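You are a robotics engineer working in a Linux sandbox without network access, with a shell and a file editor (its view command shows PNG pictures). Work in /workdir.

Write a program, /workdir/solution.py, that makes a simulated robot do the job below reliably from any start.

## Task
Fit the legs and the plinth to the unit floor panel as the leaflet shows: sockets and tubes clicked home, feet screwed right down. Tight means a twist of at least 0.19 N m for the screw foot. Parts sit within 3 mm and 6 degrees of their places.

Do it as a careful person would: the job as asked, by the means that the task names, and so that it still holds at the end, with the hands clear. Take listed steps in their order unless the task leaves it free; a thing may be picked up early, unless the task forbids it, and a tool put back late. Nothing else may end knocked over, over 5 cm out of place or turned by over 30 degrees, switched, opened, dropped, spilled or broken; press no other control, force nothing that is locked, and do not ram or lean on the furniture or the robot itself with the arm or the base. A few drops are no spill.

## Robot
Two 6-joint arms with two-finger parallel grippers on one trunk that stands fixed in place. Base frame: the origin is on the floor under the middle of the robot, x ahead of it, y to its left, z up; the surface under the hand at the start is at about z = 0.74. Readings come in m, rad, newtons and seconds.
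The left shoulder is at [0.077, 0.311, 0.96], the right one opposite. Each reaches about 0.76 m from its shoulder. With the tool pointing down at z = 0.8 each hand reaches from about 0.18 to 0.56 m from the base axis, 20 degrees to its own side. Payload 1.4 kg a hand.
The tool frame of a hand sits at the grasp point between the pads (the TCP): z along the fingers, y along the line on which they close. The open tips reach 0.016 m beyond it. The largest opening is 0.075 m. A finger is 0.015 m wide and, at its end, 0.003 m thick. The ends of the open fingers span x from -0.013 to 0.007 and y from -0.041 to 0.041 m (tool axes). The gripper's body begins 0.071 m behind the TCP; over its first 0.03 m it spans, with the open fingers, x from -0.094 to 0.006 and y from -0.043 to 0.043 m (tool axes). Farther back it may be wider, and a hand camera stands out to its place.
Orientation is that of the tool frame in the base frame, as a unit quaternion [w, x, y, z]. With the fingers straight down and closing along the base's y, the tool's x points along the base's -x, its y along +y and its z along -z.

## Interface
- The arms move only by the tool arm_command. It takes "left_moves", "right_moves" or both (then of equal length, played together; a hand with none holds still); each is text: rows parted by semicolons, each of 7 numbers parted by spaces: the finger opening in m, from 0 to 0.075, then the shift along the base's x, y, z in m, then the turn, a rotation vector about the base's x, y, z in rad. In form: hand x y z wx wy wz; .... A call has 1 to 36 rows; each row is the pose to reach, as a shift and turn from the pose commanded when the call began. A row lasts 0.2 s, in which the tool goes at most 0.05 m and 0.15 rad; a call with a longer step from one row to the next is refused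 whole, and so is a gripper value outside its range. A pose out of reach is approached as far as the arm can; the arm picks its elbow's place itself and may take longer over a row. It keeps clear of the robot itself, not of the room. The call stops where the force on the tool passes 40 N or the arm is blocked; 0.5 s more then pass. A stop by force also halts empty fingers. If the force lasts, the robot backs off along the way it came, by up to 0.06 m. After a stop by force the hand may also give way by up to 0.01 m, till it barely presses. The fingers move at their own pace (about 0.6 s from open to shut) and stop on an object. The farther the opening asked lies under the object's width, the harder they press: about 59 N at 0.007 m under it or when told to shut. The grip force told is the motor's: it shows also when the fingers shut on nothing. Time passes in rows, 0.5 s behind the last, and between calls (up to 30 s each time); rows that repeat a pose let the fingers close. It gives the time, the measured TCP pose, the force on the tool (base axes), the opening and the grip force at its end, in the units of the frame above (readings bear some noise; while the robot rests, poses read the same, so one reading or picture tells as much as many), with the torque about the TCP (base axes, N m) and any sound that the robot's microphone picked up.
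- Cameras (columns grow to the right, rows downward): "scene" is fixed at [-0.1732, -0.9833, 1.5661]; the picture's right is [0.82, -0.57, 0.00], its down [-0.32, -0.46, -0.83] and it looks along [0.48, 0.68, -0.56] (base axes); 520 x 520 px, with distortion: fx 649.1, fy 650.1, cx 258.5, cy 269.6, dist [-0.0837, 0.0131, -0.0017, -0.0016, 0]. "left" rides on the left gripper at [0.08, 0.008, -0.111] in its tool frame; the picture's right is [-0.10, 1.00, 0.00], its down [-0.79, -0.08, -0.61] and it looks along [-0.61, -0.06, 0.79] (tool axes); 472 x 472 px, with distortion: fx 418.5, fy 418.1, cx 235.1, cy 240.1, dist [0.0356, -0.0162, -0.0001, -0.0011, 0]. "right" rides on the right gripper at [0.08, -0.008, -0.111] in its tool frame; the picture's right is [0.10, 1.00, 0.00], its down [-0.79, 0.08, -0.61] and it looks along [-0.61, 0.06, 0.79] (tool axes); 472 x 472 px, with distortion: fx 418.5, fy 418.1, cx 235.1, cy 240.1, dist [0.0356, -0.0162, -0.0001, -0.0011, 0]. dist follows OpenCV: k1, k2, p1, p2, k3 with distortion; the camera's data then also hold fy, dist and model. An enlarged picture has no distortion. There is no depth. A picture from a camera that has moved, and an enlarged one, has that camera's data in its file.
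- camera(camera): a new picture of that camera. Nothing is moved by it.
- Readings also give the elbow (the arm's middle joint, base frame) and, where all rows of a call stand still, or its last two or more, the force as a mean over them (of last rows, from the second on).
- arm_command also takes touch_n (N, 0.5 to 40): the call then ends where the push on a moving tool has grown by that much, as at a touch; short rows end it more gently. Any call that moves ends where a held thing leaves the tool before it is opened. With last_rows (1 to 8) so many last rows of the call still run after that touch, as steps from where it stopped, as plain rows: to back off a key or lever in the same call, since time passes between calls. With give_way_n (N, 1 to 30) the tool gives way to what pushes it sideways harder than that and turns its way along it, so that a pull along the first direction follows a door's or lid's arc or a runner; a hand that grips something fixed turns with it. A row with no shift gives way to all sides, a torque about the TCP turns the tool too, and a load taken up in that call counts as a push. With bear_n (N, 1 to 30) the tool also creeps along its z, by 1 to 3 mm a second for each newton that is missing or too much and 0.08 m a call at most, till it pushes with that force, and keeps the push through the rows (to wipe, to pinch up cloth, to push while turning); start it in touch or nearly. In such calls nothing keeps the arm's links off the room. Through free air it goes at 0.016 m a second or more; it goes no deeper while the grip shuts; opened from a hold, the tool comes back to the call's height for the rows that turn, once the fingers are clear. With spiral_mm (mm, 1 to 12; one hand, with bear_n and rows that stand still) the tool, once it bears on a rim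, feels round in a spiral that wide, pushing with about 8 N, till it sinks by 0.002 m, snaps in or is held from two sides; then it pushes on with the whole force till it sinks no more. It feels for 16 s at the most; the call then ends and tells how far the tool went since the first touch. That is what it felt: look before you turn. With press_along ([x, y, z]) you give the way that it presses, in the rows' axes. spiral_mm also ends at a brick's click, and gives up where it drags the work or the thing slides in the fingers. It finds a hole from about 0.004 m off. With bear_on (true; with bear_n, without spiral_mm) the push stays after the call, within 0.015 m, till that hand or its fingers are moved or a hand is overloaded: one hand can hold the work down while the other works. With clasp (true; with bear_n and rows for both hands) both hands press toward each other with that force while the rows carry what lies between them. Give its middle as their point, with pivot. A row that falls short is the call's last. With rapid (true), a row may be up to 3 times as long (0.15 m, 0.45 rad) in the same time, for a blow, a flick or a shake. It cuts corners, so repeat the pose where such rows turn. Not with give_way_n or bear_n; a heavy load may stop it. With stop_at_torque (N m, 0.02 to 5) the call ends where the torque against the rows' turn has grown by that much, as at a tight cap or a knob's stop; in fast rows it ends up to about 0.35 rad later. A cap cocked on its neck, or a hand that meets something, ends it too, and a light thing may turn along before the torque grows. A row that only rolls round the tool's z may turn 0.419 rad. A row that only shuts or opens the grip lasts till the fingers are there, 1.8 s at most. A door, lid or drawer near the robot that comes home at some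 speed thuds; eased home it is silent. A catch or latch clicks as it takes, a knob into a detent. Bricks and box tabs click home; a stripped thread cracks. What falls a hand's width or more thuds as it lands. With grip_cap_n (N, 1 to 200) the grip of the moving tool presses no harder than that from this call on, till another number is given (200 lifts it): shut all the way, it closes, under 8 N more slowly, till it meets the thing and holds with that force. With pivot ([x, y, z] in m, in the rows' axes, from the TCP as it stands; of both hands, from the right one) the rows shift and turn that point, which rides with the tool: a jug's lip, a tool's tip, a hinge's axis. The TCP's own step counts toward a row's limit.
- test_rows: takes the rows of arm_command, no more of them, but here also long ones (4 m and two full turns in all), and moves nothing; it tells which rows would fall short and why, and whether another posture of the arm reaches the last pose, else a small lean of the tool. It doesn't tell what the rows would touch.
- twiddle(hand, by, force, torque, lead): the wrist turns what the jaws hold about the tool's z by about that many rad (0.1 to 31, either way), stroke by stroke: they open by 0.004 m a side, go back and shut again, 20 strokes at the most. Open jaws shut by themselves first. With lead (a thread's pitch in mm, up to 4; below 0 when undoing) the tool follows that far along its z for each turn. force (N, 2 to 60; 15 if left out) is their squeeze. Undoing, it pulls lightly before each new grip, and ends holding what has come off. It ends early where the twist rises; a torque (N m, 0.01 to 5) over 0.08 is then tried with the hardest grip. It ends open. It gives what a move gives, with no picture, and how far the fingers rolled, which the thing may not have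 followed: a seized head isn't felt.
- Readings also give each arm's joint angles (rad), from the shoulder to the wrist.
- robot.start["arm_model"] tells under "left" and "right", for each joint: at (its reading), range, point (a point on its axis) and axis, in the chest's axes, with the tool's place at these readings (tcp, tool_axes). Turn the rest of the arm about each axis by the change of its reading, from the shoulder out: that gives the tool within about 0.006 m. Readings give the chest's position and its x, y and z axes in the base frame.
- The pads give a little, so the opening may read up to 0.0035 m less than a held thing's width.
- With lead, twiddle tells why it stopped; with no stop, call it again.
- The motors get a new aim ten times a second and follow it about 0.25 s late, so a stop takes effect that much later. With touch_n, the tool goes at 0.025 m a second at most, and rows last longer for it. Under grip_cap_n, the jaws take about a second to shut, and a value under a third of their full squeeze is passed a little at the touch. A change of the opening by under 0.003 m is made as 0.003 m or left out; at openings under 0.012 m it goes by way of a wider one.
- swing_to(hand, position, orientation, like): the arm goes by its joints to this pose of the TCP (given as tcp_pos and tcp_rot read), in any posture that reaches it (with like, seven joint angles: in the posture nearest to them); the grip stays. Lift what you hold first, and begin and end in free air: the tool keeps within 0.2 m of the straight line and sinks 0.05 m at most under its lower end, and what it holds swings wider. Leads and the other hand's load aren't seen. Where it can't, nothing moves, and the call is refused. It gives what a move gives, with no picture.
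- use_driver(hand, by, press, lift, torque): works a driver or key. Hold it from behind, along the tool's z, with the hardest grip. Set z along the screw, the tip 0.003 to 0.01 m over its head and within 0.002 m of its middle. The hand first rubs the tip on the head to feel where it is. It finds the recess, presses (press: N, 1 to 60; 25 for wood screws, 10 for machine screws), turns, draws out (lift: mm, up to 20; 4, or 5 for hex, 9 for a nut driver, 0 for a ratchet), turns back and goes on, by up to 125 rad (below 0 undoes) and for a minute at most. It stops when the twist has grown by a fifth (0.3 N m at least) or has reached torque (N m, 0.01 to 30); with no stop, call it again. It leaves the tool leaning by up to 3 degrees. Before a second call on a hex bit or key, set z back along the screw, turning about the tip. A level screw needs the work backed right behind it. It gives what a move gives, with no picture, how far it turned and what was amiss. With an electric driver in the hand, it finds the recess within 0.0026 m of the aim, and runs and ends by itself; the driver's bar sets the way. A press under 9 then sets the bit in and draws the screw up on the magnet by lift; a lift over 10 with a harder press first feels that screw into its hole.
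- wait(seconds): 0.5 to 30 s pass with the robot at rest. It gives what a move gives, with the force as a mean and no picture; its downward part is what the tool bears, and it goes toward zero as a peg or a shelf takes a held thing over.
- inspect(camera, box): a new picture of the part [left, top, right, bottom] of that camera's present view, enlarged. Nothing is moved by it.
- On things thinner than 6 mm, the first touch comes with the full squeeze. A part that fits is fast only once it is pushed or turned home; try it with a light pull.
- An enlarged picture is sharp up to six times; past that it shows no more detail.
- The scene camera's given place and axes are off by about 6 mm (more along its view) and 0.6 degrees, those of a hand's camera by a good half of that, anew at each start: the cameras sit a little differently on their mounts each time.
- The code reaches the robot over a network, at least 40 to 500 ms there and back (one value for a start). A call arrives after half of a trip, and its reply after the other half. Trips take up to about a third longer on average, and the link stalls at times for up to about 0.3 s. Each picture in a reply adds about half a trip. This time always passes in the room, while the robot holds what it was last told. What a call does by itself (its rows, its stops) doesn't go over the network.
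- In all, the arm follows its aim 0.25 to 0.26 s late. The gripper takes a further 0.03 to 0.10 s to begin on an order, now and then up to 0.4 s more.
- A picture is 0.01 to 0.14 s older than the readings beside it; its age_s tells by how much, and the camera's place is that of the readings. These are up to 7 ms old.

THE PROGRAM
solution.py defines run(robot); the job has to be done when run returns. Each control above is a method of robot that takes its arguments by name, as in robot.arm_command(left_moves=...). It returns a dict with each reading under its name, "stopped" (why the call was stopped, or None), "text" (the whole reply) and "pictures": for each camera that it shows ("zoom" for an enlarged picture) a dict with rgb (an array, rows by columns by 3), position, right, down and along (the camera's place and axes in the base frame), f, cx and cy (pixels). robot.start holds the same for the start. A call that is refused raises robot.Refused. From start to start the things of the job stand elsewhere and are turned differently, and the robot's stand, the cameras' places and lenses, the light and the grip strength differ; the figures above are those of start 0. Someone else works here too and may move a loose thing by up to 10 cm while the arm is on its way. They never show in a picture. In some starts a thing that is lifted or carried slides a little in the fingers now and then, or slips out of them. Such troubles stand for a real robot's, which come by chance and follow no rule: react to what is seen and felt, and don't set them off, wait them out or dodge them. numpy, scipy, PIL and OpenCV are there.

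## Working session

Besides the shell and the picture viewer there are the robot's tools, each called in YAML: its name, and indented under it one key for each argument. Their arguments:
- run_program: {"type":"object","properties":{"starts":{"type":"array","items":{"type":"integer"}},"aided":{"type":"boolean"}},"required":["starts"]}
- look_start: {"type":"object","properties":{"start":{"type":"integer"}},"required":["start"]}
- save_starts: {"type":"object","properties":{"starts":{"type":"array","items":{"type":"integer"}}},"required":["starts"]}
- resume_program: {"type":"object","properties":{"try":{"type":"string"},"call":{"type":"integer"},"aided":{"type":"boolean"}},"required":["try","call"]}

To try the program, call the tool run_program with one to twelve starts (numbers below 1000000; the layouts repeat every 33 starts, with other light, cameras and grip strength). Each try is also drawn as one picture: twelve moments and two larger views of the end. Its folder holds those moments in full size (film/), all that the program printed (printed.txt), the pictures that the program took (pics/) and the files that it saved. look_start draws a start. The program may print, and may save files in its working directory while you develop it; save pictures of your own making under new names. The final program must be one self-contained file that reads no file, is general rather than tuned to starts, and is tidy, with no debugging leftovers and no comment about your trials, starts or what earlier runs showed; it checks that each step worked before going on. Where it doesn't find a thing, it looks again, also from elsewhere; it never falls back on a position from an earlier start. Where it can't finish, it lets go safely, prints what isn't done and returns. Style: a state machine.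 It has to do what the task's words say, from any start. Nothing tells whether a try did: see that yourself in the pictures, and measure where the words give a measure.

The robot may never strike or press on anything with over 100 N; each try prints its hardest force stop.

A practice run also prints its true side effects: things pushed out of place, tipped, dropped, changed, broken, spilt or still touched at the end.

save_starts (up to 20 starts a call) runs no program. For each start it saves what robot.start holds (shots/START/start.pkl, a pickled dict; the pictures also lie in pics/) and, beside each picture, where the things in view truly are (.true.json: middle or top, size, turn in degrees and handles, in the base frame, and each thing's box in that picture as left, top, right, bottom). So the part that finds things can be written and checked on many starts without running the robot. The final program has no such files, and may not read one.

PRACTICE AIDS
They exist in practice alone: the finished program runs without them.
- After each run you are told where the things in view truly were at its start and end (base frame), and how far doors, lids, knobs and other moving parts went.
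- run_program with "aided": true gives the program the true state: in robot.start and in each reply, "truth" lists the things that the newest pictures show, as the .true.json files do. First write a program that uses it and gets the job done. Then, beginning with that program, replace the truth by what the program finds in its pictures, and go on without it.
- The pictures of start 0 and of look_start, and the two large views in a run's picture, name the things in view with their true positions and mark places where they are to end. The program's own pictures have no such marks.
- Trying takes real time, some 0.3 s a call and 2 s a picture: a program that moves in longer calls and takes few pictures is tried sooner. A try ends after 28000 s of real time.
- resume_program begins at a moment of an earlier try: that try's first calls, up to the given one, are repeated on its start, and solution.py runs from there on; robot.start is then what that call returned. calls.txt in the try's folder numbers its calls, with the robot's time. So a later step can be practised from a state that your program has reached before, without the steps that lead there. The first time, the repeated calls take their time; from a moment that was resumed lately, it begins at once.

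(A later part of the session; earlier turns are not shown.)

```bash
cd /workdir && wc -l src/* && cat src/72_fitting*
```

```text
    21 src/00_head.py
    93 src/10_geometry.py
   195 src/20_arm.py
    87 src/30_things.py
   286 src/40_vision.py
   194 src/45_finding.py
   134 src/50_planner.py
   170 src/55_grips.py
   200 src/60_rig.py
    81 src/65_calibration.py
   124 src/70_handling.py
   182 src/72_fitting.py
    92 src/75_screwing.py
   382 src/80_plinth.py
   203 src/90_job.py
  2444 total
# ---------------------------------------------------------------- seating a part

CUP = Kind("socket in the panel", "black", SOCKET.pieces[1:])
POST = Kind("socket with its tube", "black", CUP.pieces + [Drum(16, 20, 104.8)])


class Search:
    """Where to try for a hole, given the places at which a pin did not go in."""

    def __init__(self, spread, capture=0.0016):
        self.spread, self.capture, self.misses = spread, capture, []

    def best(self, expected=(0, 0), doubt=0.0):
        off = np.stack(np.meshgrid(*[np.arange(-26, 27) * 0.0005] * 2, indexing="ij"), -1)
        odds = np.exp(-0.5 * np.sum(off * (off @ np.linalg.inv(doubt + np.eye(2) * self.spread ** 2)), -1)) + 0.01
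        for miss in self.misses:
            odds *= 1 - 0.8 * np.exp(-(norm(expected + off - miss) / self.capture) ** 4)
        return expected + off.reshape(-1, 2)[np.argmax(cv2.GaussianBlur(odds, (0, 0), 2))]


class Fitting:
    """Brings a hand's load into its seat, while the other hand's camera watches from the side.

    mouth: where the holding arm's readings have the load's tip as it enters the seat. doubt: the covariance of that.
    """

    def __init__(self, rig, arm, hole, tool):
        self.rig, self.arm, self.hole, self.part, self.watcher = rig, arm, hole, arm.load, None
        self.kind, self.depth = arm.load.kind, SEATS[arm.load.kind][1]
        self.end = shift(z=self.kind.corners[:, 2].min())
        self.turn = inverse(rig.seat(self.kind, hole)) @ tool @ self.part.pose
        self.mouth, self.doubt = self.modelled_mouth(), np.diag([0.005, 0.005, 0.002]) ** 2

    def modelled_mouth(self):
        return origin(self.rig.seat(self.kind, self.hole) @ self.end) + self.depth * UP

    @property
    def tip(self):
        return origin(self.arm.tool @ self.part.pose @ self.end)

    @property
    def sunk(self):
        return self.mouth[2] - self.tip[2]

    def tool_at(self, height, spot=None):
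        """The tool pose with the load upright and its tip so high over the mouth, or over another spot."""
        pose = self.rig.seat(self.kind, self.hole) @ self.turn
        pose[:3, 3] = np.append(self.mouth[:2] if spot is None else spot, self.mouth[2] + height)
        return pose @ inverse(self.part.pose @ self.end)

    def believe(self, mouth, doubt):
        """Weighs a new measure of the mouth against the ones before; one that is far off counts less."""
        news = mouth - self.mouth
        doubt = doubt * max(1.0, news @ np.linalg.solve(self.doubt + doubt, news) / 8)
        gain = self.doubt @ np.linalg.inv(self.doubt + doubt)
        self.mouth, self.doubt = self.mouth + gain @ news, self.doubt - gain @ self.doubt + np.eye(3) * 0.0003 ** 2

    def sight(self, views):
        """Measures the way from the load's tip to the mouth in views from one place. Returns whether the seat showed.

        The watcher's views also tell where the panel lies and how the load leans.
        """
        rig, arm, tip, aside = self.rig, self.arm, self.tip, views[0].arm is self.watcher
        load, leeway = Thing(self.kind, arm.tool @ self.part.pose), [0.003, 0.003, 0.002, 0.002, 0.002, 0.008]
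        around = [hand_as_thing(arm)] * aside + [thing for thing in rig.things if thing.kind.tone in ("black", "grey")
                                                 and (thing.kind is CLIP or thing not in rig.fitted(hole=self.hole))]
        if aside:
            panel = best_fit(views[:1], PANEL, rig.panel.pose, leeway, around + rig.fitted() + [load], self.modelled_mouth())
            say("  panel", (between(rig.panel.pose, panel.pose) * 1e3).round(1), panel.matched, round(panel.share, 2))  # dev
            if panel.share > 0.5 and panel.matched > 70:
                rig.place_panel(panel.pose)
        base, mouth = rig.panel, self.modelled_mouth()
        if self.kind is not SOCKET:
            base = Thing(CUP if self.kind is TUBE else POST, rig.seat(SOCKET, self.hole))
        seat = best_fit(views, base.kind, base.pose, leeway, around + [load], mouth)
        held = best_fit(views, self.kind, load.pose, [0.003] * 3 + [0.015] * 3, around + [base] * (base is not rig.panel), tip)
        seen_tip, seen_mouth = origin(held.pose @ self.end), place(seat.pose @ inverse(base.pose), mouth[None])[0]
        before = self.mouth  # dev
        shows = seat.share > 0.4 and seat.matched > 11
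        if shows and held.share > 0.3:
            ray = unit(tip - origin(views[0].pose))
            self.believe(tip + seen_mouth - seen_tip,
                         seat.doubt + held.doubt + np.eye(3) * 0.0004 ** 2 + np.outer(ray, ray) * 0.005 ** 2)
            if aside:
                self.part.pose = inverse(arm.tool) @ moved(held.pose, tip - seen_tip)
        say("  sight", "side" if aside else "own ", "seat", seat.matched, round(seat.share, 2), "held", held.matched, round(held.share, 2), (between(load.pose, held.pose)[3:] / DEG).round(1), "meas", ((tip + seen_mouth - seen_tip - before) * 1e3).round(1), "upd", ((self.mouth - before) * 1e3).round(1), "sd", (np.sqrt(np.diag(self.doubt)) * 1e3).round(1))  # dev
        for view in views: keep(("side" if aside else "own") + str(views.index(view)), view, [Thing(base.kind, seat.pose), Thing(self.kind, held.pose)])  # dev
        return shows

    def watch(self):
        return bool(self.watcher) and self.sight([self.rig.look(self.watcher), self.rig.look(self.watcher, self.tip)])

    def post_watcher(self):
        """Takes the other hand to where it sees tip and mouth across the holder's line of sight, and is not in the way."""
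        rig, arm, watcher = self.rig, self.arm, self.rig.other(self.arm)
        watcher.opening = OPEN
        tools = np.array([arm.tool, self.tool_at(-self.depth), way_out(self.tool_at(HOVER), 0)[1]])
        things = rig.things + [arm_as_thing(arm, joints) for joints in arm.solve(tools)[0]]
        postures = viewpoints(watcher, self.mouth, (0.22, 0.48), things, 5000, (0.0, -0.22), 0.012)
        cameras = watcher.forward(postures) @ watcher.mount
        sights = self.mouth - origin(cameras)
        merits = (norm(np.cross(unit(sights), unit(self.mouth - origin(arm.tool @ arm.mount)))) - 1.5 * norm(sights)
                  - 4 * (unit(sights)[:, 2] + 0.6) ** 2)
        rings = place(YAWS[::4], np.array([(0.016, 0, 0), (0.028, 0, 0.012), (0.02, 0, -0.015)])).reshape(-1, 3)
        points = np.vstack([self.mouth + rings, self.tip + rings, place(rig.panel.pose, 1.4 * HOLES)])
        solid = [hand_as_thing(arm)] + [thing for thing in rig.things if thing.kind in (TUBE, FOOT, PLINTH)
                                        and thing not in rig.fitted(hole=self.hole)]
        best = sorted(np.argsort(-merits)[:60], key=lambda k: -merits[k]
                      - 2 * rig.latest[watcher.name].would_show(cameras[k], points, solid).mean())
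        for joints in postures[best[:3]]:
            if rig.can_travel(watcher, joints):
                rig.travel(watcher, joints, alone=False)
                self.watcher = watcher
                return

    def aloft(self):
        """Joint angles that hold the load over its seat, so that both can be seen."""
        joints, room = self.arm.solve(np.array([self.tool_at(height) for height in (0.022, 0.017, 0.012)]))
        return joints[np.argmax(np.minimum(room, 0.02))]

    def feel_in(self):
        """Looks, dabs the load on the rim and slides it there toward the hole, over and over, until it sinks in."""
        rig, arm, search = self.rig, self.arm, Search(0.0013)
        rig.travel(arm, self.aloft())
        self.post_watcher()
        for _ in range(8):
            own = sight_load(rig, arm)
            if not any([self.watch(), self.sight([own])]):
                raise Setback("the panel is not where it was")
            aim = search.best(self.mouth[:2], self.doubt[:2, :2])
            rig.slide(arm, self.tool_at(HOVER, aim), step=0.006)
            say("  hover", ((self.tip[:2] - aim) * 1e3).round(1), arm.lag.round(1))  # dev
            arm.push = np.zeros(6)
            for slid in range(3):
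                rig.slide(arm, self.tool_at(-0.008 - 0.001 * slid, aim), step=0.004)
                if 0.002 < self.sunk < 0.006:
                    self.watch()
                say("  peck" if not slid else "  slide", "aim", ((aim - self.mouth[:2]) * 1e3).round(1), "at", ((self.tip - self.mouth)[:2] * 1e3).round(1), "sunk", round(self.sunk * 1e3, 1), arm.force)  # dev
                if self.sunk > 0.0045:
                    return
                if self.sunk < 0.0018:
                    self.believe(self.tip, np.diag([1.0, 1.0, 0.001]) ** 2)
                    search.misses.append(self.tip[:2])
                wish = search.best(self.mouth[:2], self.doubt[:2, :2])
                aim = aim + wish - self.tip[:2] + 0.0015 * unit(wish - self.tip[:2])
            rig.slide(arm, self.tool_at(HOVER, self.tip[:2]), step=0.005, hold=0)
            arm.push = None
            rig.slide(arm, arm.forward(self.aloft()))
        raise Setback(f"the {self.kind.name} did not go in")

    def press(self, tool, force):
        """Pushes the load straight down."""
        arm = self.arm
        arm.push = np.r_[-force * UP, np.cross(origin(tool @ self.part.pose) - origin(tool), -force * UP)]
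        self.rig.move({arm: arm.solve(tool)[0]})
        say("  press", force, "sunk", round(self.sunk * 1e3, 1), "lean", round(lean_of(arm.tool @ arm.load.pose) / DEG, 1), arm.force)  # dev

    def send_home(self):
        """Lowers the load, presses it until it clicks if it is one that does, and lets go; a foot is left on its thread."""
        rig, arm, part, clicks, spot = self.rig, self.arm, self.part, self.rig.clicks, self.tip[:2]
        short = THREAD_LENGTH * (self.kind is FOOT)
        if self.kind in (CLIP, FOOT):
            rig.slide(arm, self.tool_at(short - self.depth - 0.004, spot), step=0.008)
            say("  lowered", round((self.sunk - self.depth + short) * 1e3, 1), arm.force)  # dev
            seated = self.sunk > 0.93 * (self.depth - short) - 0.002
        else:
            tool = self.tool_at(-self.depth, spot)
            rig.slide(arm, tool, step=0.005)
            for force in (10, 16, 21, 25, 29, 33):
                if rig.clicks == clicks:
                    self.press(tool, force)
            self.press(tool, 0)
            seated = rig.clicks > clicks
        if not seated:
            rig.slide(arm, self.tool_at(HOVER, spot), step=0.008)
            raise Setback(f"the {self.kind.name} did not go home")
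        seat = rig.seat(self.kind, self.hole)
        part.pose = moved(seat @ spin("z", heading(inverse(seat) @ arm.tool @ part.pose)), short * UP)
        part.seat, part.home = (self.kind, self.hole), self.kind is not FOOT
        rig.things.append(part)
        let_go(rig, arm, opening_for(arm.held_width), LIFT if self.kind is FOOT else self.depth + HOVER)
        verdict(rig, arm, part)  # dev
```

```bash
cd /workdir && cat src/70_handling*
```

```text
# ---------------------------------------------------------------- taking and leaving a part

def relocate(rig, view, part):
    """Takes the part's pose from a close view."""
    others = in_front(rig.obstacles(part), view, part.middle)
    fit = best_fit([view], part.kind, part.pose, freedom(part, 0.004), others)
    if part.kind is CLIP:
        turned = [Fit([view], CLIP, fit.pose @ spin("z", turn * DEG), freedom(part, 0.004), (10, 6, 3, 2), others)
                  for turn in range(20, 360, 20)]
        fit = max([fit] + turned, key=lambda other: other.matched + 6 * (other is fit))
    say("  relocate", part.kind.name, (between(part.pose, fit.pose) * 1e3).round(0), fit.matched, round(fit.share, 2))  # dev
    keep("relocate", view, [Thing(part.kind, fit.pose)])  # dev
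    if fit.share < (0.45 if part.kind.tone == "black" else 0.3):
        raise Setback(f"the {part.kind.name} is not where it was", part.middle)
    part.pose = fit.pose


def sight_load(rig, arm, *other_holds):
    """Takes a picture, and from it how the load sits in the fingers."""
    view, load = rig.look(arm), arm.load
    others = [thing for thing in rig.things if thing.kind.tone == load.kind.tone]
    fit = max((best_fit([view], load.kind, view.tool @ hold, [0.002] * 3 + [0.02] * 3, others, origin(view.tool))
               for hold in (load.pose,) + other_holds), key=lambda fit: fit.matched)
    say("  in hand", (between(view.tool @ load.pose, fit.pose) * 1e3).round(1), fit.matched, round(fit.share, 2))  # dev
    keep("hand", view, [Thing(load.kind, fit.pose)])  # dev
    if fit.share > 0.3:
        load.pose = inverse(view.tool) @ fit.pose
    return view


def reach_for(rig, arm, tool):
    """Lowers the open hand to the pose, where it may brush something."""
    above = way_out(tool, LIFT)[0]
    for _ in range(3):
        rig.slide(arm, above)
        rig.settle(arm, above, 0.003)
        arm.push = np.zeros(6)
        rig.slide(arm, tool, step=0.007)
        rig.settle(arm, tool, 0.002)
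        say("  reach", (between(tool, arm.tool) * 1e3).round(1))  # dev
        if norm(origin(tool) - origin(arm.tool)) < 0.0045:
            return
        rig.slide(arm, way_out(arm.tool, LIFT)[0], hold=0)
        arm.push = None
    raise Setback(f"something is in the {arm.name} hand's way", origin(tool))


def take(rig, move):
    """Picks the part up. Returns False, with the part left alone, if a close look calls for another plan."""
    arm, part = move.arm, move.part
    arm.opening = move.opening
    rig.travel(arm, arm.solve(way_out(part.pose @ move.grip, LIFT)[1])[0])
    view, planned = rig.look(arm), part.pose
    relocate(rig, view, part)
    change, tool = between(planned, part.pose), part.pose @ move.grip
    if (part.kind is TUBE and tell_ends(part, [view], rig.obstacles(part)) or norm(change[:3]) > 0.008
            or norm(change[3:]) > 12 * DEG or arm.solve(tool)[1] < 0.005):
        return False
    reach_for(rig, arm, tool)
    rig.set_jaws({arm: 0.0})
    say("  shut", round(arm.width, 4), (between(tool, arm.tool) * 1e3).round(1), arm.force)  # dev
    if not move.width - 0.006 < arm.width < move.width + 0.004:
        let_go(rig, arm, move.opening, LIFT)
        raise Setback(f"the {part.kind.name} was missed", part.middle)
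    aside = inverse(arm.tool) @ tool
    aside[1, 3] = 0.0
    rig.things.remove(part)
    arm.load, arm.held_width, part.pose = part, arm.width, aside @ inverse(move.hold)
    risen = moved(arm.tool, (LIFT + 0.005) * UP)
    rig.slide(arm, risen, hold=0)
    arm.push = None
    rig.slide(arm, way_out(risen, 0)[1])
    sight_load(rig, arm, *[aside @ inverse(move.grip)] * (not np.allclose(move.grip, move.hold)))
    return True


def drag(rig, arm, start, end):
    """Draws a thing along between the open fingers."""
    arm.opening = DRAG_OPENING
    rig.travel(arm, arm.solve(way_out(start, LIFT)[1])[0])
    reach_for(rig, arm, start)
    rig.slide(arm, end, step=0.003)
    let_go(rig, arm, DRAG_OPENING, LIFT)


def let_go(rig, arm, opening, rise):
    """Opens the fingers and draws the hand clear."""
    arm.load = None
    rig.set_jaws({arm: opening})
    risen, out = way_out(arm.tool, rise)
    rig.slide(arm, risen, hold=0)
    arm.push = None
    rig.slide(arm, out)


def best_tool(rig, arm, poses, rise, fussy):
    """The easiest tool pose that puts the load at one of the poses, turned about its axis if it is round; or None."""
    turns = YAWS[:1] if arm.load.kind is CLIP else spin("z", np.arange(0, 360, 5) * DEG)
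    tools = (np.reshape(poses, (-1, 1, 4, 4)) @ turns @ inverse(arm.load.pose)).reshape(-1, 4, 4)
    costs = effort(arm, tools, rise, rig.things, opening_for(arm.held_width), fussy, 0.2)
    return tools[np.argmin(costs)] if np.isfinite(costs).any() else None


def set_down(rig, arm, rest=None):
    """Leaves the load at a pose in which it rests; or else wherever and however that is easiest."""
    part, tilts = arm.load, (0,) + LEANING_RESTS[arm.load.kind]
    tool = None if rest is None else best_tool(rig, arm, rest, LIFT, 1.0)
    if tool is None:
        tool = best_tool(rig, arm, rests_at(part.kind, free_spots(rig.arms, rig.panel.pose, rig.things), tilts), LIFT, 1.0)
    if tool is None:
        raise Setback(f"no place for the {part.kind.name}")
    rest = tool @ part.pose
    rig.travel(arm, arm.solve(way_out(tool, LIFT)[1])[0])
    sight_load(rig, arm)
    tool = rest @ inverse(part.pose)
    rig.slide(arm, moved(tool, LIFT * UP), moved(tool, 0.01 * UP))
    arm.push = np.zeros(6)
    rig.slide(arm, moved(tool, -0.004 * UP), step=0.004)
    say("  down", (between(tool, arm.tool) * 1e3).round(1), arm.force)  # dev
    part.pose = moved(rest, (origin(arm.tool @ part.pose) - origin(rest)) * (1, 1, 0))
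    if part.kind is FOOT and lean_of(rest) < 20 * DEG:
        part.pose = FOOT.resting(*origin(part.pose)[:2], place(rest, FOOT.corners)[:, 2].min())
    rig.things.append(part)
    let_go(rig, arm, opening_for(arm.held_width), LIFT)
```

```bash
cd /workdir && cat src/60_rig* src/90_job*
```

```text
# ---------------------------------------------------------------- moving and looking

class Rig:
    """Both arms with their cameras, and what is known of the things around them."""

    def __init__(self, robot):
        self.robot = robot
        self.arms = [Arm(name, robot.start) for name in ("right", "left")]
        self.casts = {"right": 0.3, "left": 0.3}
        self.frames = {name: picture["rgb"].shape[:2] for name, picture in robot.start["pictures"].items()}
        self.latest = {}
        self.panel, self.clicks = None, 0
        self.things = [Thing(PLATFORM, shift())]

    def other(self, arm):
        return self.arms[1 - self.arms.index(arm)]

    def obstacles(self, *left_out):
        return [thing for thing in self.things if thing not in left_out]

    def loose(self, kind):
        return [thing for thing in self.things if thing.kind is kind and thing.seat is None]

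    def fitted(self, kind=None, hole=None):
        return [thing for thing in self.things if thing.seat and kind in (None, thing.kind) and hole in (None, thing.seat[1])]

    def seat(self, kind, hole):
        return self.panel.pose @ (PLINTH_SEAT if kind is PLINTH else shift(*HOLES[hole] + SEATS[kind][0] * UP))

    def place_panel(self, pose):
        """Takes a new pose of the panel, and with it of all that is fitted to it."""
        change = shift(*origin(pose)[:2], self.panel.pose[2, 3]) @ spin("z", heading(pose)) @ inverse(self.panel.pose)
        for thing in [self.panel] + self.fitted():
            thing.pose = change @ thing.pose

    def resting(self, arm):
        return np.array([0.45 * arm.side, -0.2, 0.25, 1.35, 0, 0])

    def park(self, arm):
        if np.abs(arm.joints - self.resting(arm)).max() > 0.2:
            self.travel(arm, self.resting(arm), hold=0, alone=False)

    def move(self, paths, hold=2, **options):
        reply = drive(self.robot, paths, hold, **options)
        self.clicks += "snap" in reply["text"] or "click" in reply["text"]
        for arm in paths:
            if arm.load and arm.width < arm.held_width - 0.005:
                where, arm.load = origin(arm.tool), None
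                raise Setback(f"a part slipped out of the {arm.name} hand", where)
        return reply

    def slide(self, arm, *tools, step=0.012, hold=2):
        """Goes straight from pose to pose."""
        path = np.vstack([glide(start, end, step) for start, end in zip((arm.tool,) + tools, tools)])
        return self.move({arm: arm.solve(path)[0]}, hold)

    def back_off(self, arm):
        """Draws the hand away from what it is close to."""
        arm.push = None
        tools = way_out(arm.tool, LIFT)
        if clearance(arm, arm.joints, self.things, load=arm.load) < 0.015 and arm.solve(np.array(tools))[1].min() > 0:
            self.slide(arm, *tools)

    def set_jaws(self, openings, **options):
        for arm, opening in openings.items():
            arm.opening = opening
        reply = self.robot.arm_command(**{arm.name + "_moves": as_rows(arm.opening, np.zeros((1, 6))) for arm in openings},
                                       **options)
        for arm in openings:
            arm.note(reply)

    def travel(self, arm, goal, hold=2, alone=True):
        """Goes to the joint angles through free air, slowly at the end so that no joint coasts."""
        if alone:
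            self.park(self.other(arm))
        for _ in range(3):
            path = route(arm, goal, self.things + [arm_as_thing(self.other(arm))])
            if path is None:
                raise Setback(f"no free way for the {arm.name} arm")
            last_step = goal - np.vstack([arm.joints, path])[-2]
            if not self.move({arm: np.vstack([path[:-1], goal - np.outer((0.45, 0.15, 0), last_step)])}, hold)["stopped"]:
                return
        raise Setback(f"the {arm.name} arm was stopped on its way")

    def settle(self, arm, tool, within=0.0007):
        """Nudges the arm until the tool is at the pose."""
        for _ in range(3):
            miss = between(arm.tool, tool)
            if norm(miss[:3]) < within and norm(miss[3:]) < 12 * within:
                break
            self.move({arm: arm.solve(tool)[0]})

    def look(self, arm, at=None, field=0.14):
        """A picture by the arm's camera; or an enlarged one that spans so wide a field at a point."""
        box = np.array([0, 0, *self.frames[arm.name][::-1]])
        if at is not None:
            whole = self.latest[arm.name]
            seen = place(inverse(arm.tool @ arm.mount), at[None])[0]
            half = np.clip(whole.focal * field / 2 / seen[2], 45, box[2] / 2)
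            middle = np.clip(whole.centre + whole.focal * seen[:2] / seen[2], half, box[2:] - half)
            box = np.r_[middle - half, middle + half].round()
        picture = self.robot.inspect(camera=arm.name, box=[int(edge) for edge in box])["pictures"]["zoom"]
        view = View(picture, arm, self.casts[arm.name])
        if at is None:
            self.latest[arm.name] = view
        else:
            view.white = whole.white
        return view

    def can_travel(self, arm, goal):
        return route(arm, goal, self.things + [arm_as_thing(self.other(arm))]) is not None

    def tour(self, arm, postures):
        """A picture from each posture to which there is a way, nearest first."""
        postures, views = list(postures), []
        while postures:
            self.park(self.other(arm))
            goal = postures.pop(int(np.argmin([norm(joints - arm.joints) for joints in postures])))
            if self.can_travel(arm, goal):
                self.travel(arm, goal)
                views.append(self.look(arm))
        return views

    def peer(self, points, distances, facing=np.zeros(3)):
        """A picture by a free hand that shows as many of the points as can be, and looks about the given way."""
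        options = []
        for arm in (arm for arm in self.arms if not arm.load):
            other = self.other(arm)
            things = self.things + [arm_as_thing(other, None if other.load else self.resting(other))]
            solid = [thing for thing in self.things if thing.kind.tone in ("black", "navy")] + things[-1:]
            for joints in viewpoints(arm, points, distances, things, 4000, margin=0.015)[:120]:
                camera = arm.forward(joints) @ arm.mount
                merit = (self.latest[arm.name].would_show(camera, points, solid).mean() - 0.02 * norm(joints - arm.joints)
                         + 0.6 * unit(points.mean(0) - origin(camera)) @ facing)
                options.append((merit, arm, joints))
        for _, arm, joints in sorted(options, key=lambda option: -option[0])[:20]:
            if not self.other(arm).load:
                self.park(self.other(arm))
            if self.can_travel(arm, joints):
                self.travel(arm, joints, alone=False)
                return self.look(arm)
        raise Setback("no place to look from")

    def sweep(self, arm):
        """Pictures of the table ahead of the arm, from heights that are safe whatever stands there."""
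        postures = []
        for bearing, out in itertools.product((-40, -10, 20), (0.24, 0.4)):
            tools = (shift(*arm.base[:2], 0.955) @ spin("z", bearing * DEG * arm.side) @ shift(out)
                     @ pointing(0, np.arange(-0.4, 0.5, 0.05)))
            joints, room = arm.solve(tools)
            postures.append(joints[np.argmax(room > 0.08)])
        return self.tour(arm, postures)

    def cover(self, points, views, times, arms, worth=0.015, farthest=0.55):
        """More pictures, until each of the points has been seen from so many sides, or no picture is worth while."""
        options = [(view.arm, None, view.pose, view) for view in views]
        for arm in arms:
            sample = self.latest[arm.name]
            near = points[norm(points - arm.base) < 0.85]
            postures = viewpoints(arm, near, (0.22, farthest - 0.05), self.things, margin=0.015)[:250] if len(near) else []
            options += [(arm, joints, arm.forward(joints) @ arm.mount, sample) for joints in postures]
        rays = np.array([points - origin(pose) for _, _, pose, _ in options])
        solid = [thing for thing in self.things if thing.kind in (PLINTH, TUBE)]
        seen = np.array([sample.would_show(pose, points, solid) for _, _, pose, sample in options]) & (norm(rays) < farthest)
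        rays, fresh, counts, chosen = rays / norm(rays)[..., None], seen.copy(), np.zeros(len(points)), []
        for turn in range(len(views) + 20):
            gains = fresh @ np.maximum(times - counts, 0)
            best = turn if turn < len(views) else int(np.argmax(gains))
            if turn >= len(views):
                if gains[best] <= worth * len(points):
                    break
                chosen.append(options[best])
            counts += fresh[best]
            fresh &= ~(seen[best] & (np.sum(rays * rays[best], -1) > np.cos(15 * DEG)))
        return [view for arm in arms for view in self.tour(arm, [joints for own, joints, _, _ in chosen if own is arm])]

    def find_panel(self, arms):
        """Takes the panel's pose afresh from wide views."""
        half, views = PANEL.pieces[0].half[:2], []
        table = Map(0.004, TABLE + 0.018, origin(self.panel.pose), (0.33, 0.33))
        for around, times, least in ((0.0, 1, 0.78), (0.0, 2, 0.7), (0.1, 2, 0.45)):
            points = np.column_stack(grid(*np.linspace(-half - around, half + around, 6).T, [0]))
            views += self.cover(place(self.panel.pose, points), views, times, arms, 0.08)
            rough = table.match(table.wood(views), half, heading(self.panel.pose) + np.arange(-40, 41, 2) * DEG)[1]
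            options = []
            for start, favour in ((self.panel.pose, 0.05), (moved(rough, table.height * UP), 0)):
                legs = [Thing(part.kind, start @ inverse(self.panel.pose) @ part.pose) for part in self.fitted()]
                found = Thing(PANEL, Fit(views, PANEL, start, [0.01, 0.01, 0, 0, 0, 0.04], (16, 10, 6, 4, 3), legs).pose)
                options.append((agreement(found, views, legs) + favour, found))
            quality, found = max(options, key=lambda option: option[0])
            say("  find_panel", len(views), (between(self.panel.pose, found.pose) * 1e3).round(1), [round(option[0], 2) for option in options])  # dev
            for view in views: keep(f"wide{views.index(view)}", view, [found])  # dev
            if quality > least:
                return self.place_panel(found.pose)
        raise Setback("the panel is not in sight")

    def balance(self, name, views):
        self.casts[name] = colour_cast(views)
        for view in views:
            view.cast = self.casts[name]
# ---------------------------------------------------------------- the job

STEPS = [(kind, hole) for kind, count in ((SOCKET, 4), (TUBE, 4), (CLIP, 2), (FOOT, 4), (PLINTH, 1)) for hole in range(count)]
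MOST_PLANS, MOST_SETBACKS = 14, 7


class Job:
    """A state machine: each state is a method that returns the name of the next."""

    def __init__(self, robot):
        self.rig = Rig(robot)
        self.state, self.step = "calibrate", STEPS[0]
        self.move = self.dragging = self.carry = self.doubtful = None
        self.views, self.plans, self.setbacks = [], dict.fromkeys(STEPS, 0), dict.fromkeys(STEPS, 0)

    def advance(self):
        try:
            self.state = getattr(self, self.state)()
        except (Setback, self.rig.robot.Refused) as setback:
            print(f"{self.state}: {setback}")
            say("SETBACK", self.state, setback)  # dev
            if getattr(setback, "where", None) is not None:
                self.doubtful = setback.where
            self.setbacks[self.step] += 1
            self.state = "recover" if self.setbacks[self.step] < MOST_SETBACKS else "report" if self.state == "finish" else "finish"

    def undone(self):
        return [step for step in STEPS if not any(part.home for part in self.rig.fitted(*step))]

    def calibrate(self):
        rig, unseen = self.rig, [Thing(UNSEEN, shift()), Thing(UNSEEN_WALL, shift())]
        rig.things, self.views = rig.things[:1] + unseen, []
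        for arm in rig.arms:
            arm.opening = 0.012
            views = rig.sweep(arm)
            rig.balance(arm.name, views)
            self.views += views
        table = Map(0.005, TABLE + 0.018)
        panel = moved(table.match(table.wood(self.views), PANEL.pieces[0].half[:2], np.arange(0, 180, 4) * DEG)[1], table.height * UP)
        points = origin(panel) + np.column_stack(grid((-0.03, 0.02), (-0.05, 0, 0.05), [0]))
        for arm in rig.arms[::-1]:
            self.views += rig.tour(arm, varied(viewpoints(arm, points, (0.26, 0.42), rig.things, 3000, margin=0.012), 12))
        panel, errors = calibrate(rig.arms, self.views, panel)
        say("calibrated", origin(panel).round(3), round(heading(panel) / DEG), len(errors), np.percentile(errors, [50, 90]).round(1))  # dev
        rig.panel = Thing(PANEL, panel)
        rig.things = rig.obstacles(*unseen) + [rig.panel, Thing(ROOM, shift(*origin(rig.panel.pose)[:2], TABLE))]
        self.table = (origin(rig.panel.pose)[:2] + (0.07, 0), (0.27, 0.64))
        return "survey"

    def survey(self):
        rig, unseen = self.rig, Thing(UNSEEN, shift())
        area = self.table if self.doubtful is None else (self.doubtful[:2], (0.17, 0.17))
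        spots = Map(0.04, TABLE + 0.018, area[0], np.array(area[1]) - 0.02).points.reshape(-1, 3)
        rig.things.append(unseen)
        try:
            views = self.views + rig.cover(spots, self.views, 4, rig.arms)
        finally:
            rig.things.remove(unseen)
        former = [thing for thing in rig.things if thing.kind.tone not in (None, "wood") and not thing.seat
                  and np.all(np.abs(thing.middle[:2] - area[0]) < np.array(area[1]) - 0.04)]
        rig.things = rig.obstacles(*former) + (find_boards(views, area, rig.panel.pose) if self.views else [])
        wanted = {kind: sum(step[0] is kind for step in STEPS) - sum(thing.kind is kind for thing in rig.things) for kind, _ in STEPS}
        found = find_things(views, area, rig.things, wanted, former, self.doubtful)
        for tube in (thing for thing in found if thing.kind is TUBE):
            tell_ends(tube, views, [thing for thing in found if thing is not tube])
        say("survey", len(views), sum(wanted.values()) - len(found), "missing", [(thing.kind.name, round(lean_of(thing.pose) / DEG)) for thing in found])  # dev
        if KEEP and sum(wanted.values()) > len(found): dump((views, area, rig.things, wanted, found), f"survey_{SPY.n:04d}.pkl")  # dev
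        rig.things += found
        self.views, self.doubtful = [], None
        return "choose"

    def choose(self):
        rig = self.rig
        if not self.undone():
            return "finish"
        self.step = kind, hole = self.undone()[0]
        self.plans[self.step] += 1
        if self.plans[self.step] > MOST_PLANS:
            return "finish"
        if rig.fitted(kind, hole):
            return "screw"
        if not rig.loose(kind):
            raise Setback(f"no {kind.name} is in sight")
        if kind is PLINTH:
            return "take_plinth"
        task = (rig.arms, rig.loose(kind), rig.seat(kind, hole), rig.panel.pose, rig.things)
        self.move = plan_move(*task, "source")
        self.dragging = None if self.move or kind is not TUBE else plan_drag(rig.arms, rig.loose(kind), rig.things)
        if self.dragging:
            return "drag"
        self.move = self.move or plan_move(*task, "cramped source")
        if not self.move:
            raise Setback(f"no {kind.name} can be brought to its seat")
        say("MOVE", kind.name, hole, self.move.arm.name, self.move.part.middle.round(2), round(lean_of(self.move.part.pose) / DEG), "tilt", round(lean_of(self.move.part.pose @ self.move.grip @ spin("x", np.pi)) / DEG), "final" if self.move.final else ("rest", origin(self.move.goal).round(2), round(lean_of(self.move.goal) / DEG)), round(self.move.cost, 1))  # dev
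        return "take"

    def drag(self):
        say("DRAG", self.dragging[0].name, origin(self.dragging[1]).round(3), origin(self.dragging[2]).round(3))  # dev
        drag(self.rig, *self.dragging)
        self.doubtful = origin(self.dragging[-1])
        return "survey"

    def take(self):
        if not take(self.rig, self.move):
            return "choose"
        return "insert" if self.move.final else "set_down"

    def set_down(self):
        set_down(self.rig, self.move.arm, None if self.move.final else self.move.goal)
        return "choose"

    def insert(self):
        rig, arm, (kind, hole) = self.rig, self.move.arm, self.step
        tool = best_tool(rig, arm, rig.seat(kind, hole), SEATS[kind][1] + HOVER, FUSSY)
        if tool is None:
            return "set_down"
        say("  fitting tilt", round(lean_of(tool @ spin("x", np.pi)) / DEG))  # dev
        fitting = Fitting(rig, arm, hole, tool)
        fitting.feel_in()
        fitting.send_home()
        return "choose"

    def screw(self):
        arm = screw_down(self.rig, self.rig.fitted(*self.step)[0])
        self.rig.find_panel([arm])
        verdict(self.rig, arm, self.rig.fitted(*self.step)[0])  # dev
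        return "choose"

    def take_plinth(self):
        plinth = self.rig.loose(PLINTH)[0]
        for hole in (0, 1):
            sight_clip(self.rig, hole)
        look_at_plinth(self.rig, plinth)
        self.carry = plan_carry(self.rig, plinth)
        say("CARRY", describe(self.carry))  # dev
        self.carry.take(plinth)
        if self.carry.final:
            return "hang_plinth"
        self.carry.set_down()
        return "choose"

    def hang_plinth(self):
        self.carry.hang()
        return "check_plinth"

    def check_plinth(self):
        rig, plinth = self.rig, self.carry.plinth
        for turn in range(5):
            misses = np.array([pin_miss(rig, peer_at_end(rig, hole), hole, plinth) for hole in (0, 1)])
            eyes = np.array([place(inverse(rig.seat(*clip.seat)) @ clip.pose, EYE)[0] - EYE[0] for clip in rig.fitted(CLIP)])
            if norm(misses - eyes).max() > 0.007 or np.abs(misses[:, 1:]).max() > 0.004:
                raise Setback("the plinth's pins are not in the eyes", plinth.middle)
            if abs(misses[:, 0].mean()) < 0.0016 + 0.0002 * turn:
                plinth.seat, plinth.home = self.step, True
                return "choose"
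            set_straight(rig, plinth)
        raise Setback("the plinth stays off its seat", plinth.middle)

    def recover(self):
        rig = self.rig
        if not rig.panel:
            return "calibrate"
        holders = [arm for arm in rig.arms if arm.load]
        again = self.setbacks[self.step] % 3 > 0
        if holders and holders[0].load.kind is PLINTH:
            if again and self.carry.final and len(holders) == len(self.carry.grips):
                return "hang_plinth"
            self.empty_hands()
            return "recover"
        for arm in rig.arms:
            rig.back_off(arm)
        rig.find_panel([arm for arm in rig.arms if not arm.load])
        if holders and again and self.move.final:
            return "insert"
        self.empty_hands()
        return "choose" if holders else "survey"

    def empty_hands(self):
        for arm in self.rig.arms:
            if arm.load and arm.load.kind is PLINTH:
                self.carry.lower(self.carry.goal @ shift(0.02 * self.carry.final))
            elif arm.load:
                set_down(self.rig, arm)

    def finish(self):
        self.empty_hands()
        for arm in self.rig.arms:
            self.rig.back_off(arm)
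        for arm in self.rig.arms:
            self.rig.park(arm)
        return "report"

    def report(self):
        names = [f"{kind.name} {hole + 1}" for kind, hole in self.undone()]
        print("not done: " + ", ".join(names) if names else "legs and plinth are fitted")
        say("END", names[:1], sum(self.setbacks.values()), "setbacks")  # dev
        return "done"


def run(robot):
    job = Job(robot)
    while job.state != "done":
        job.advance()
```

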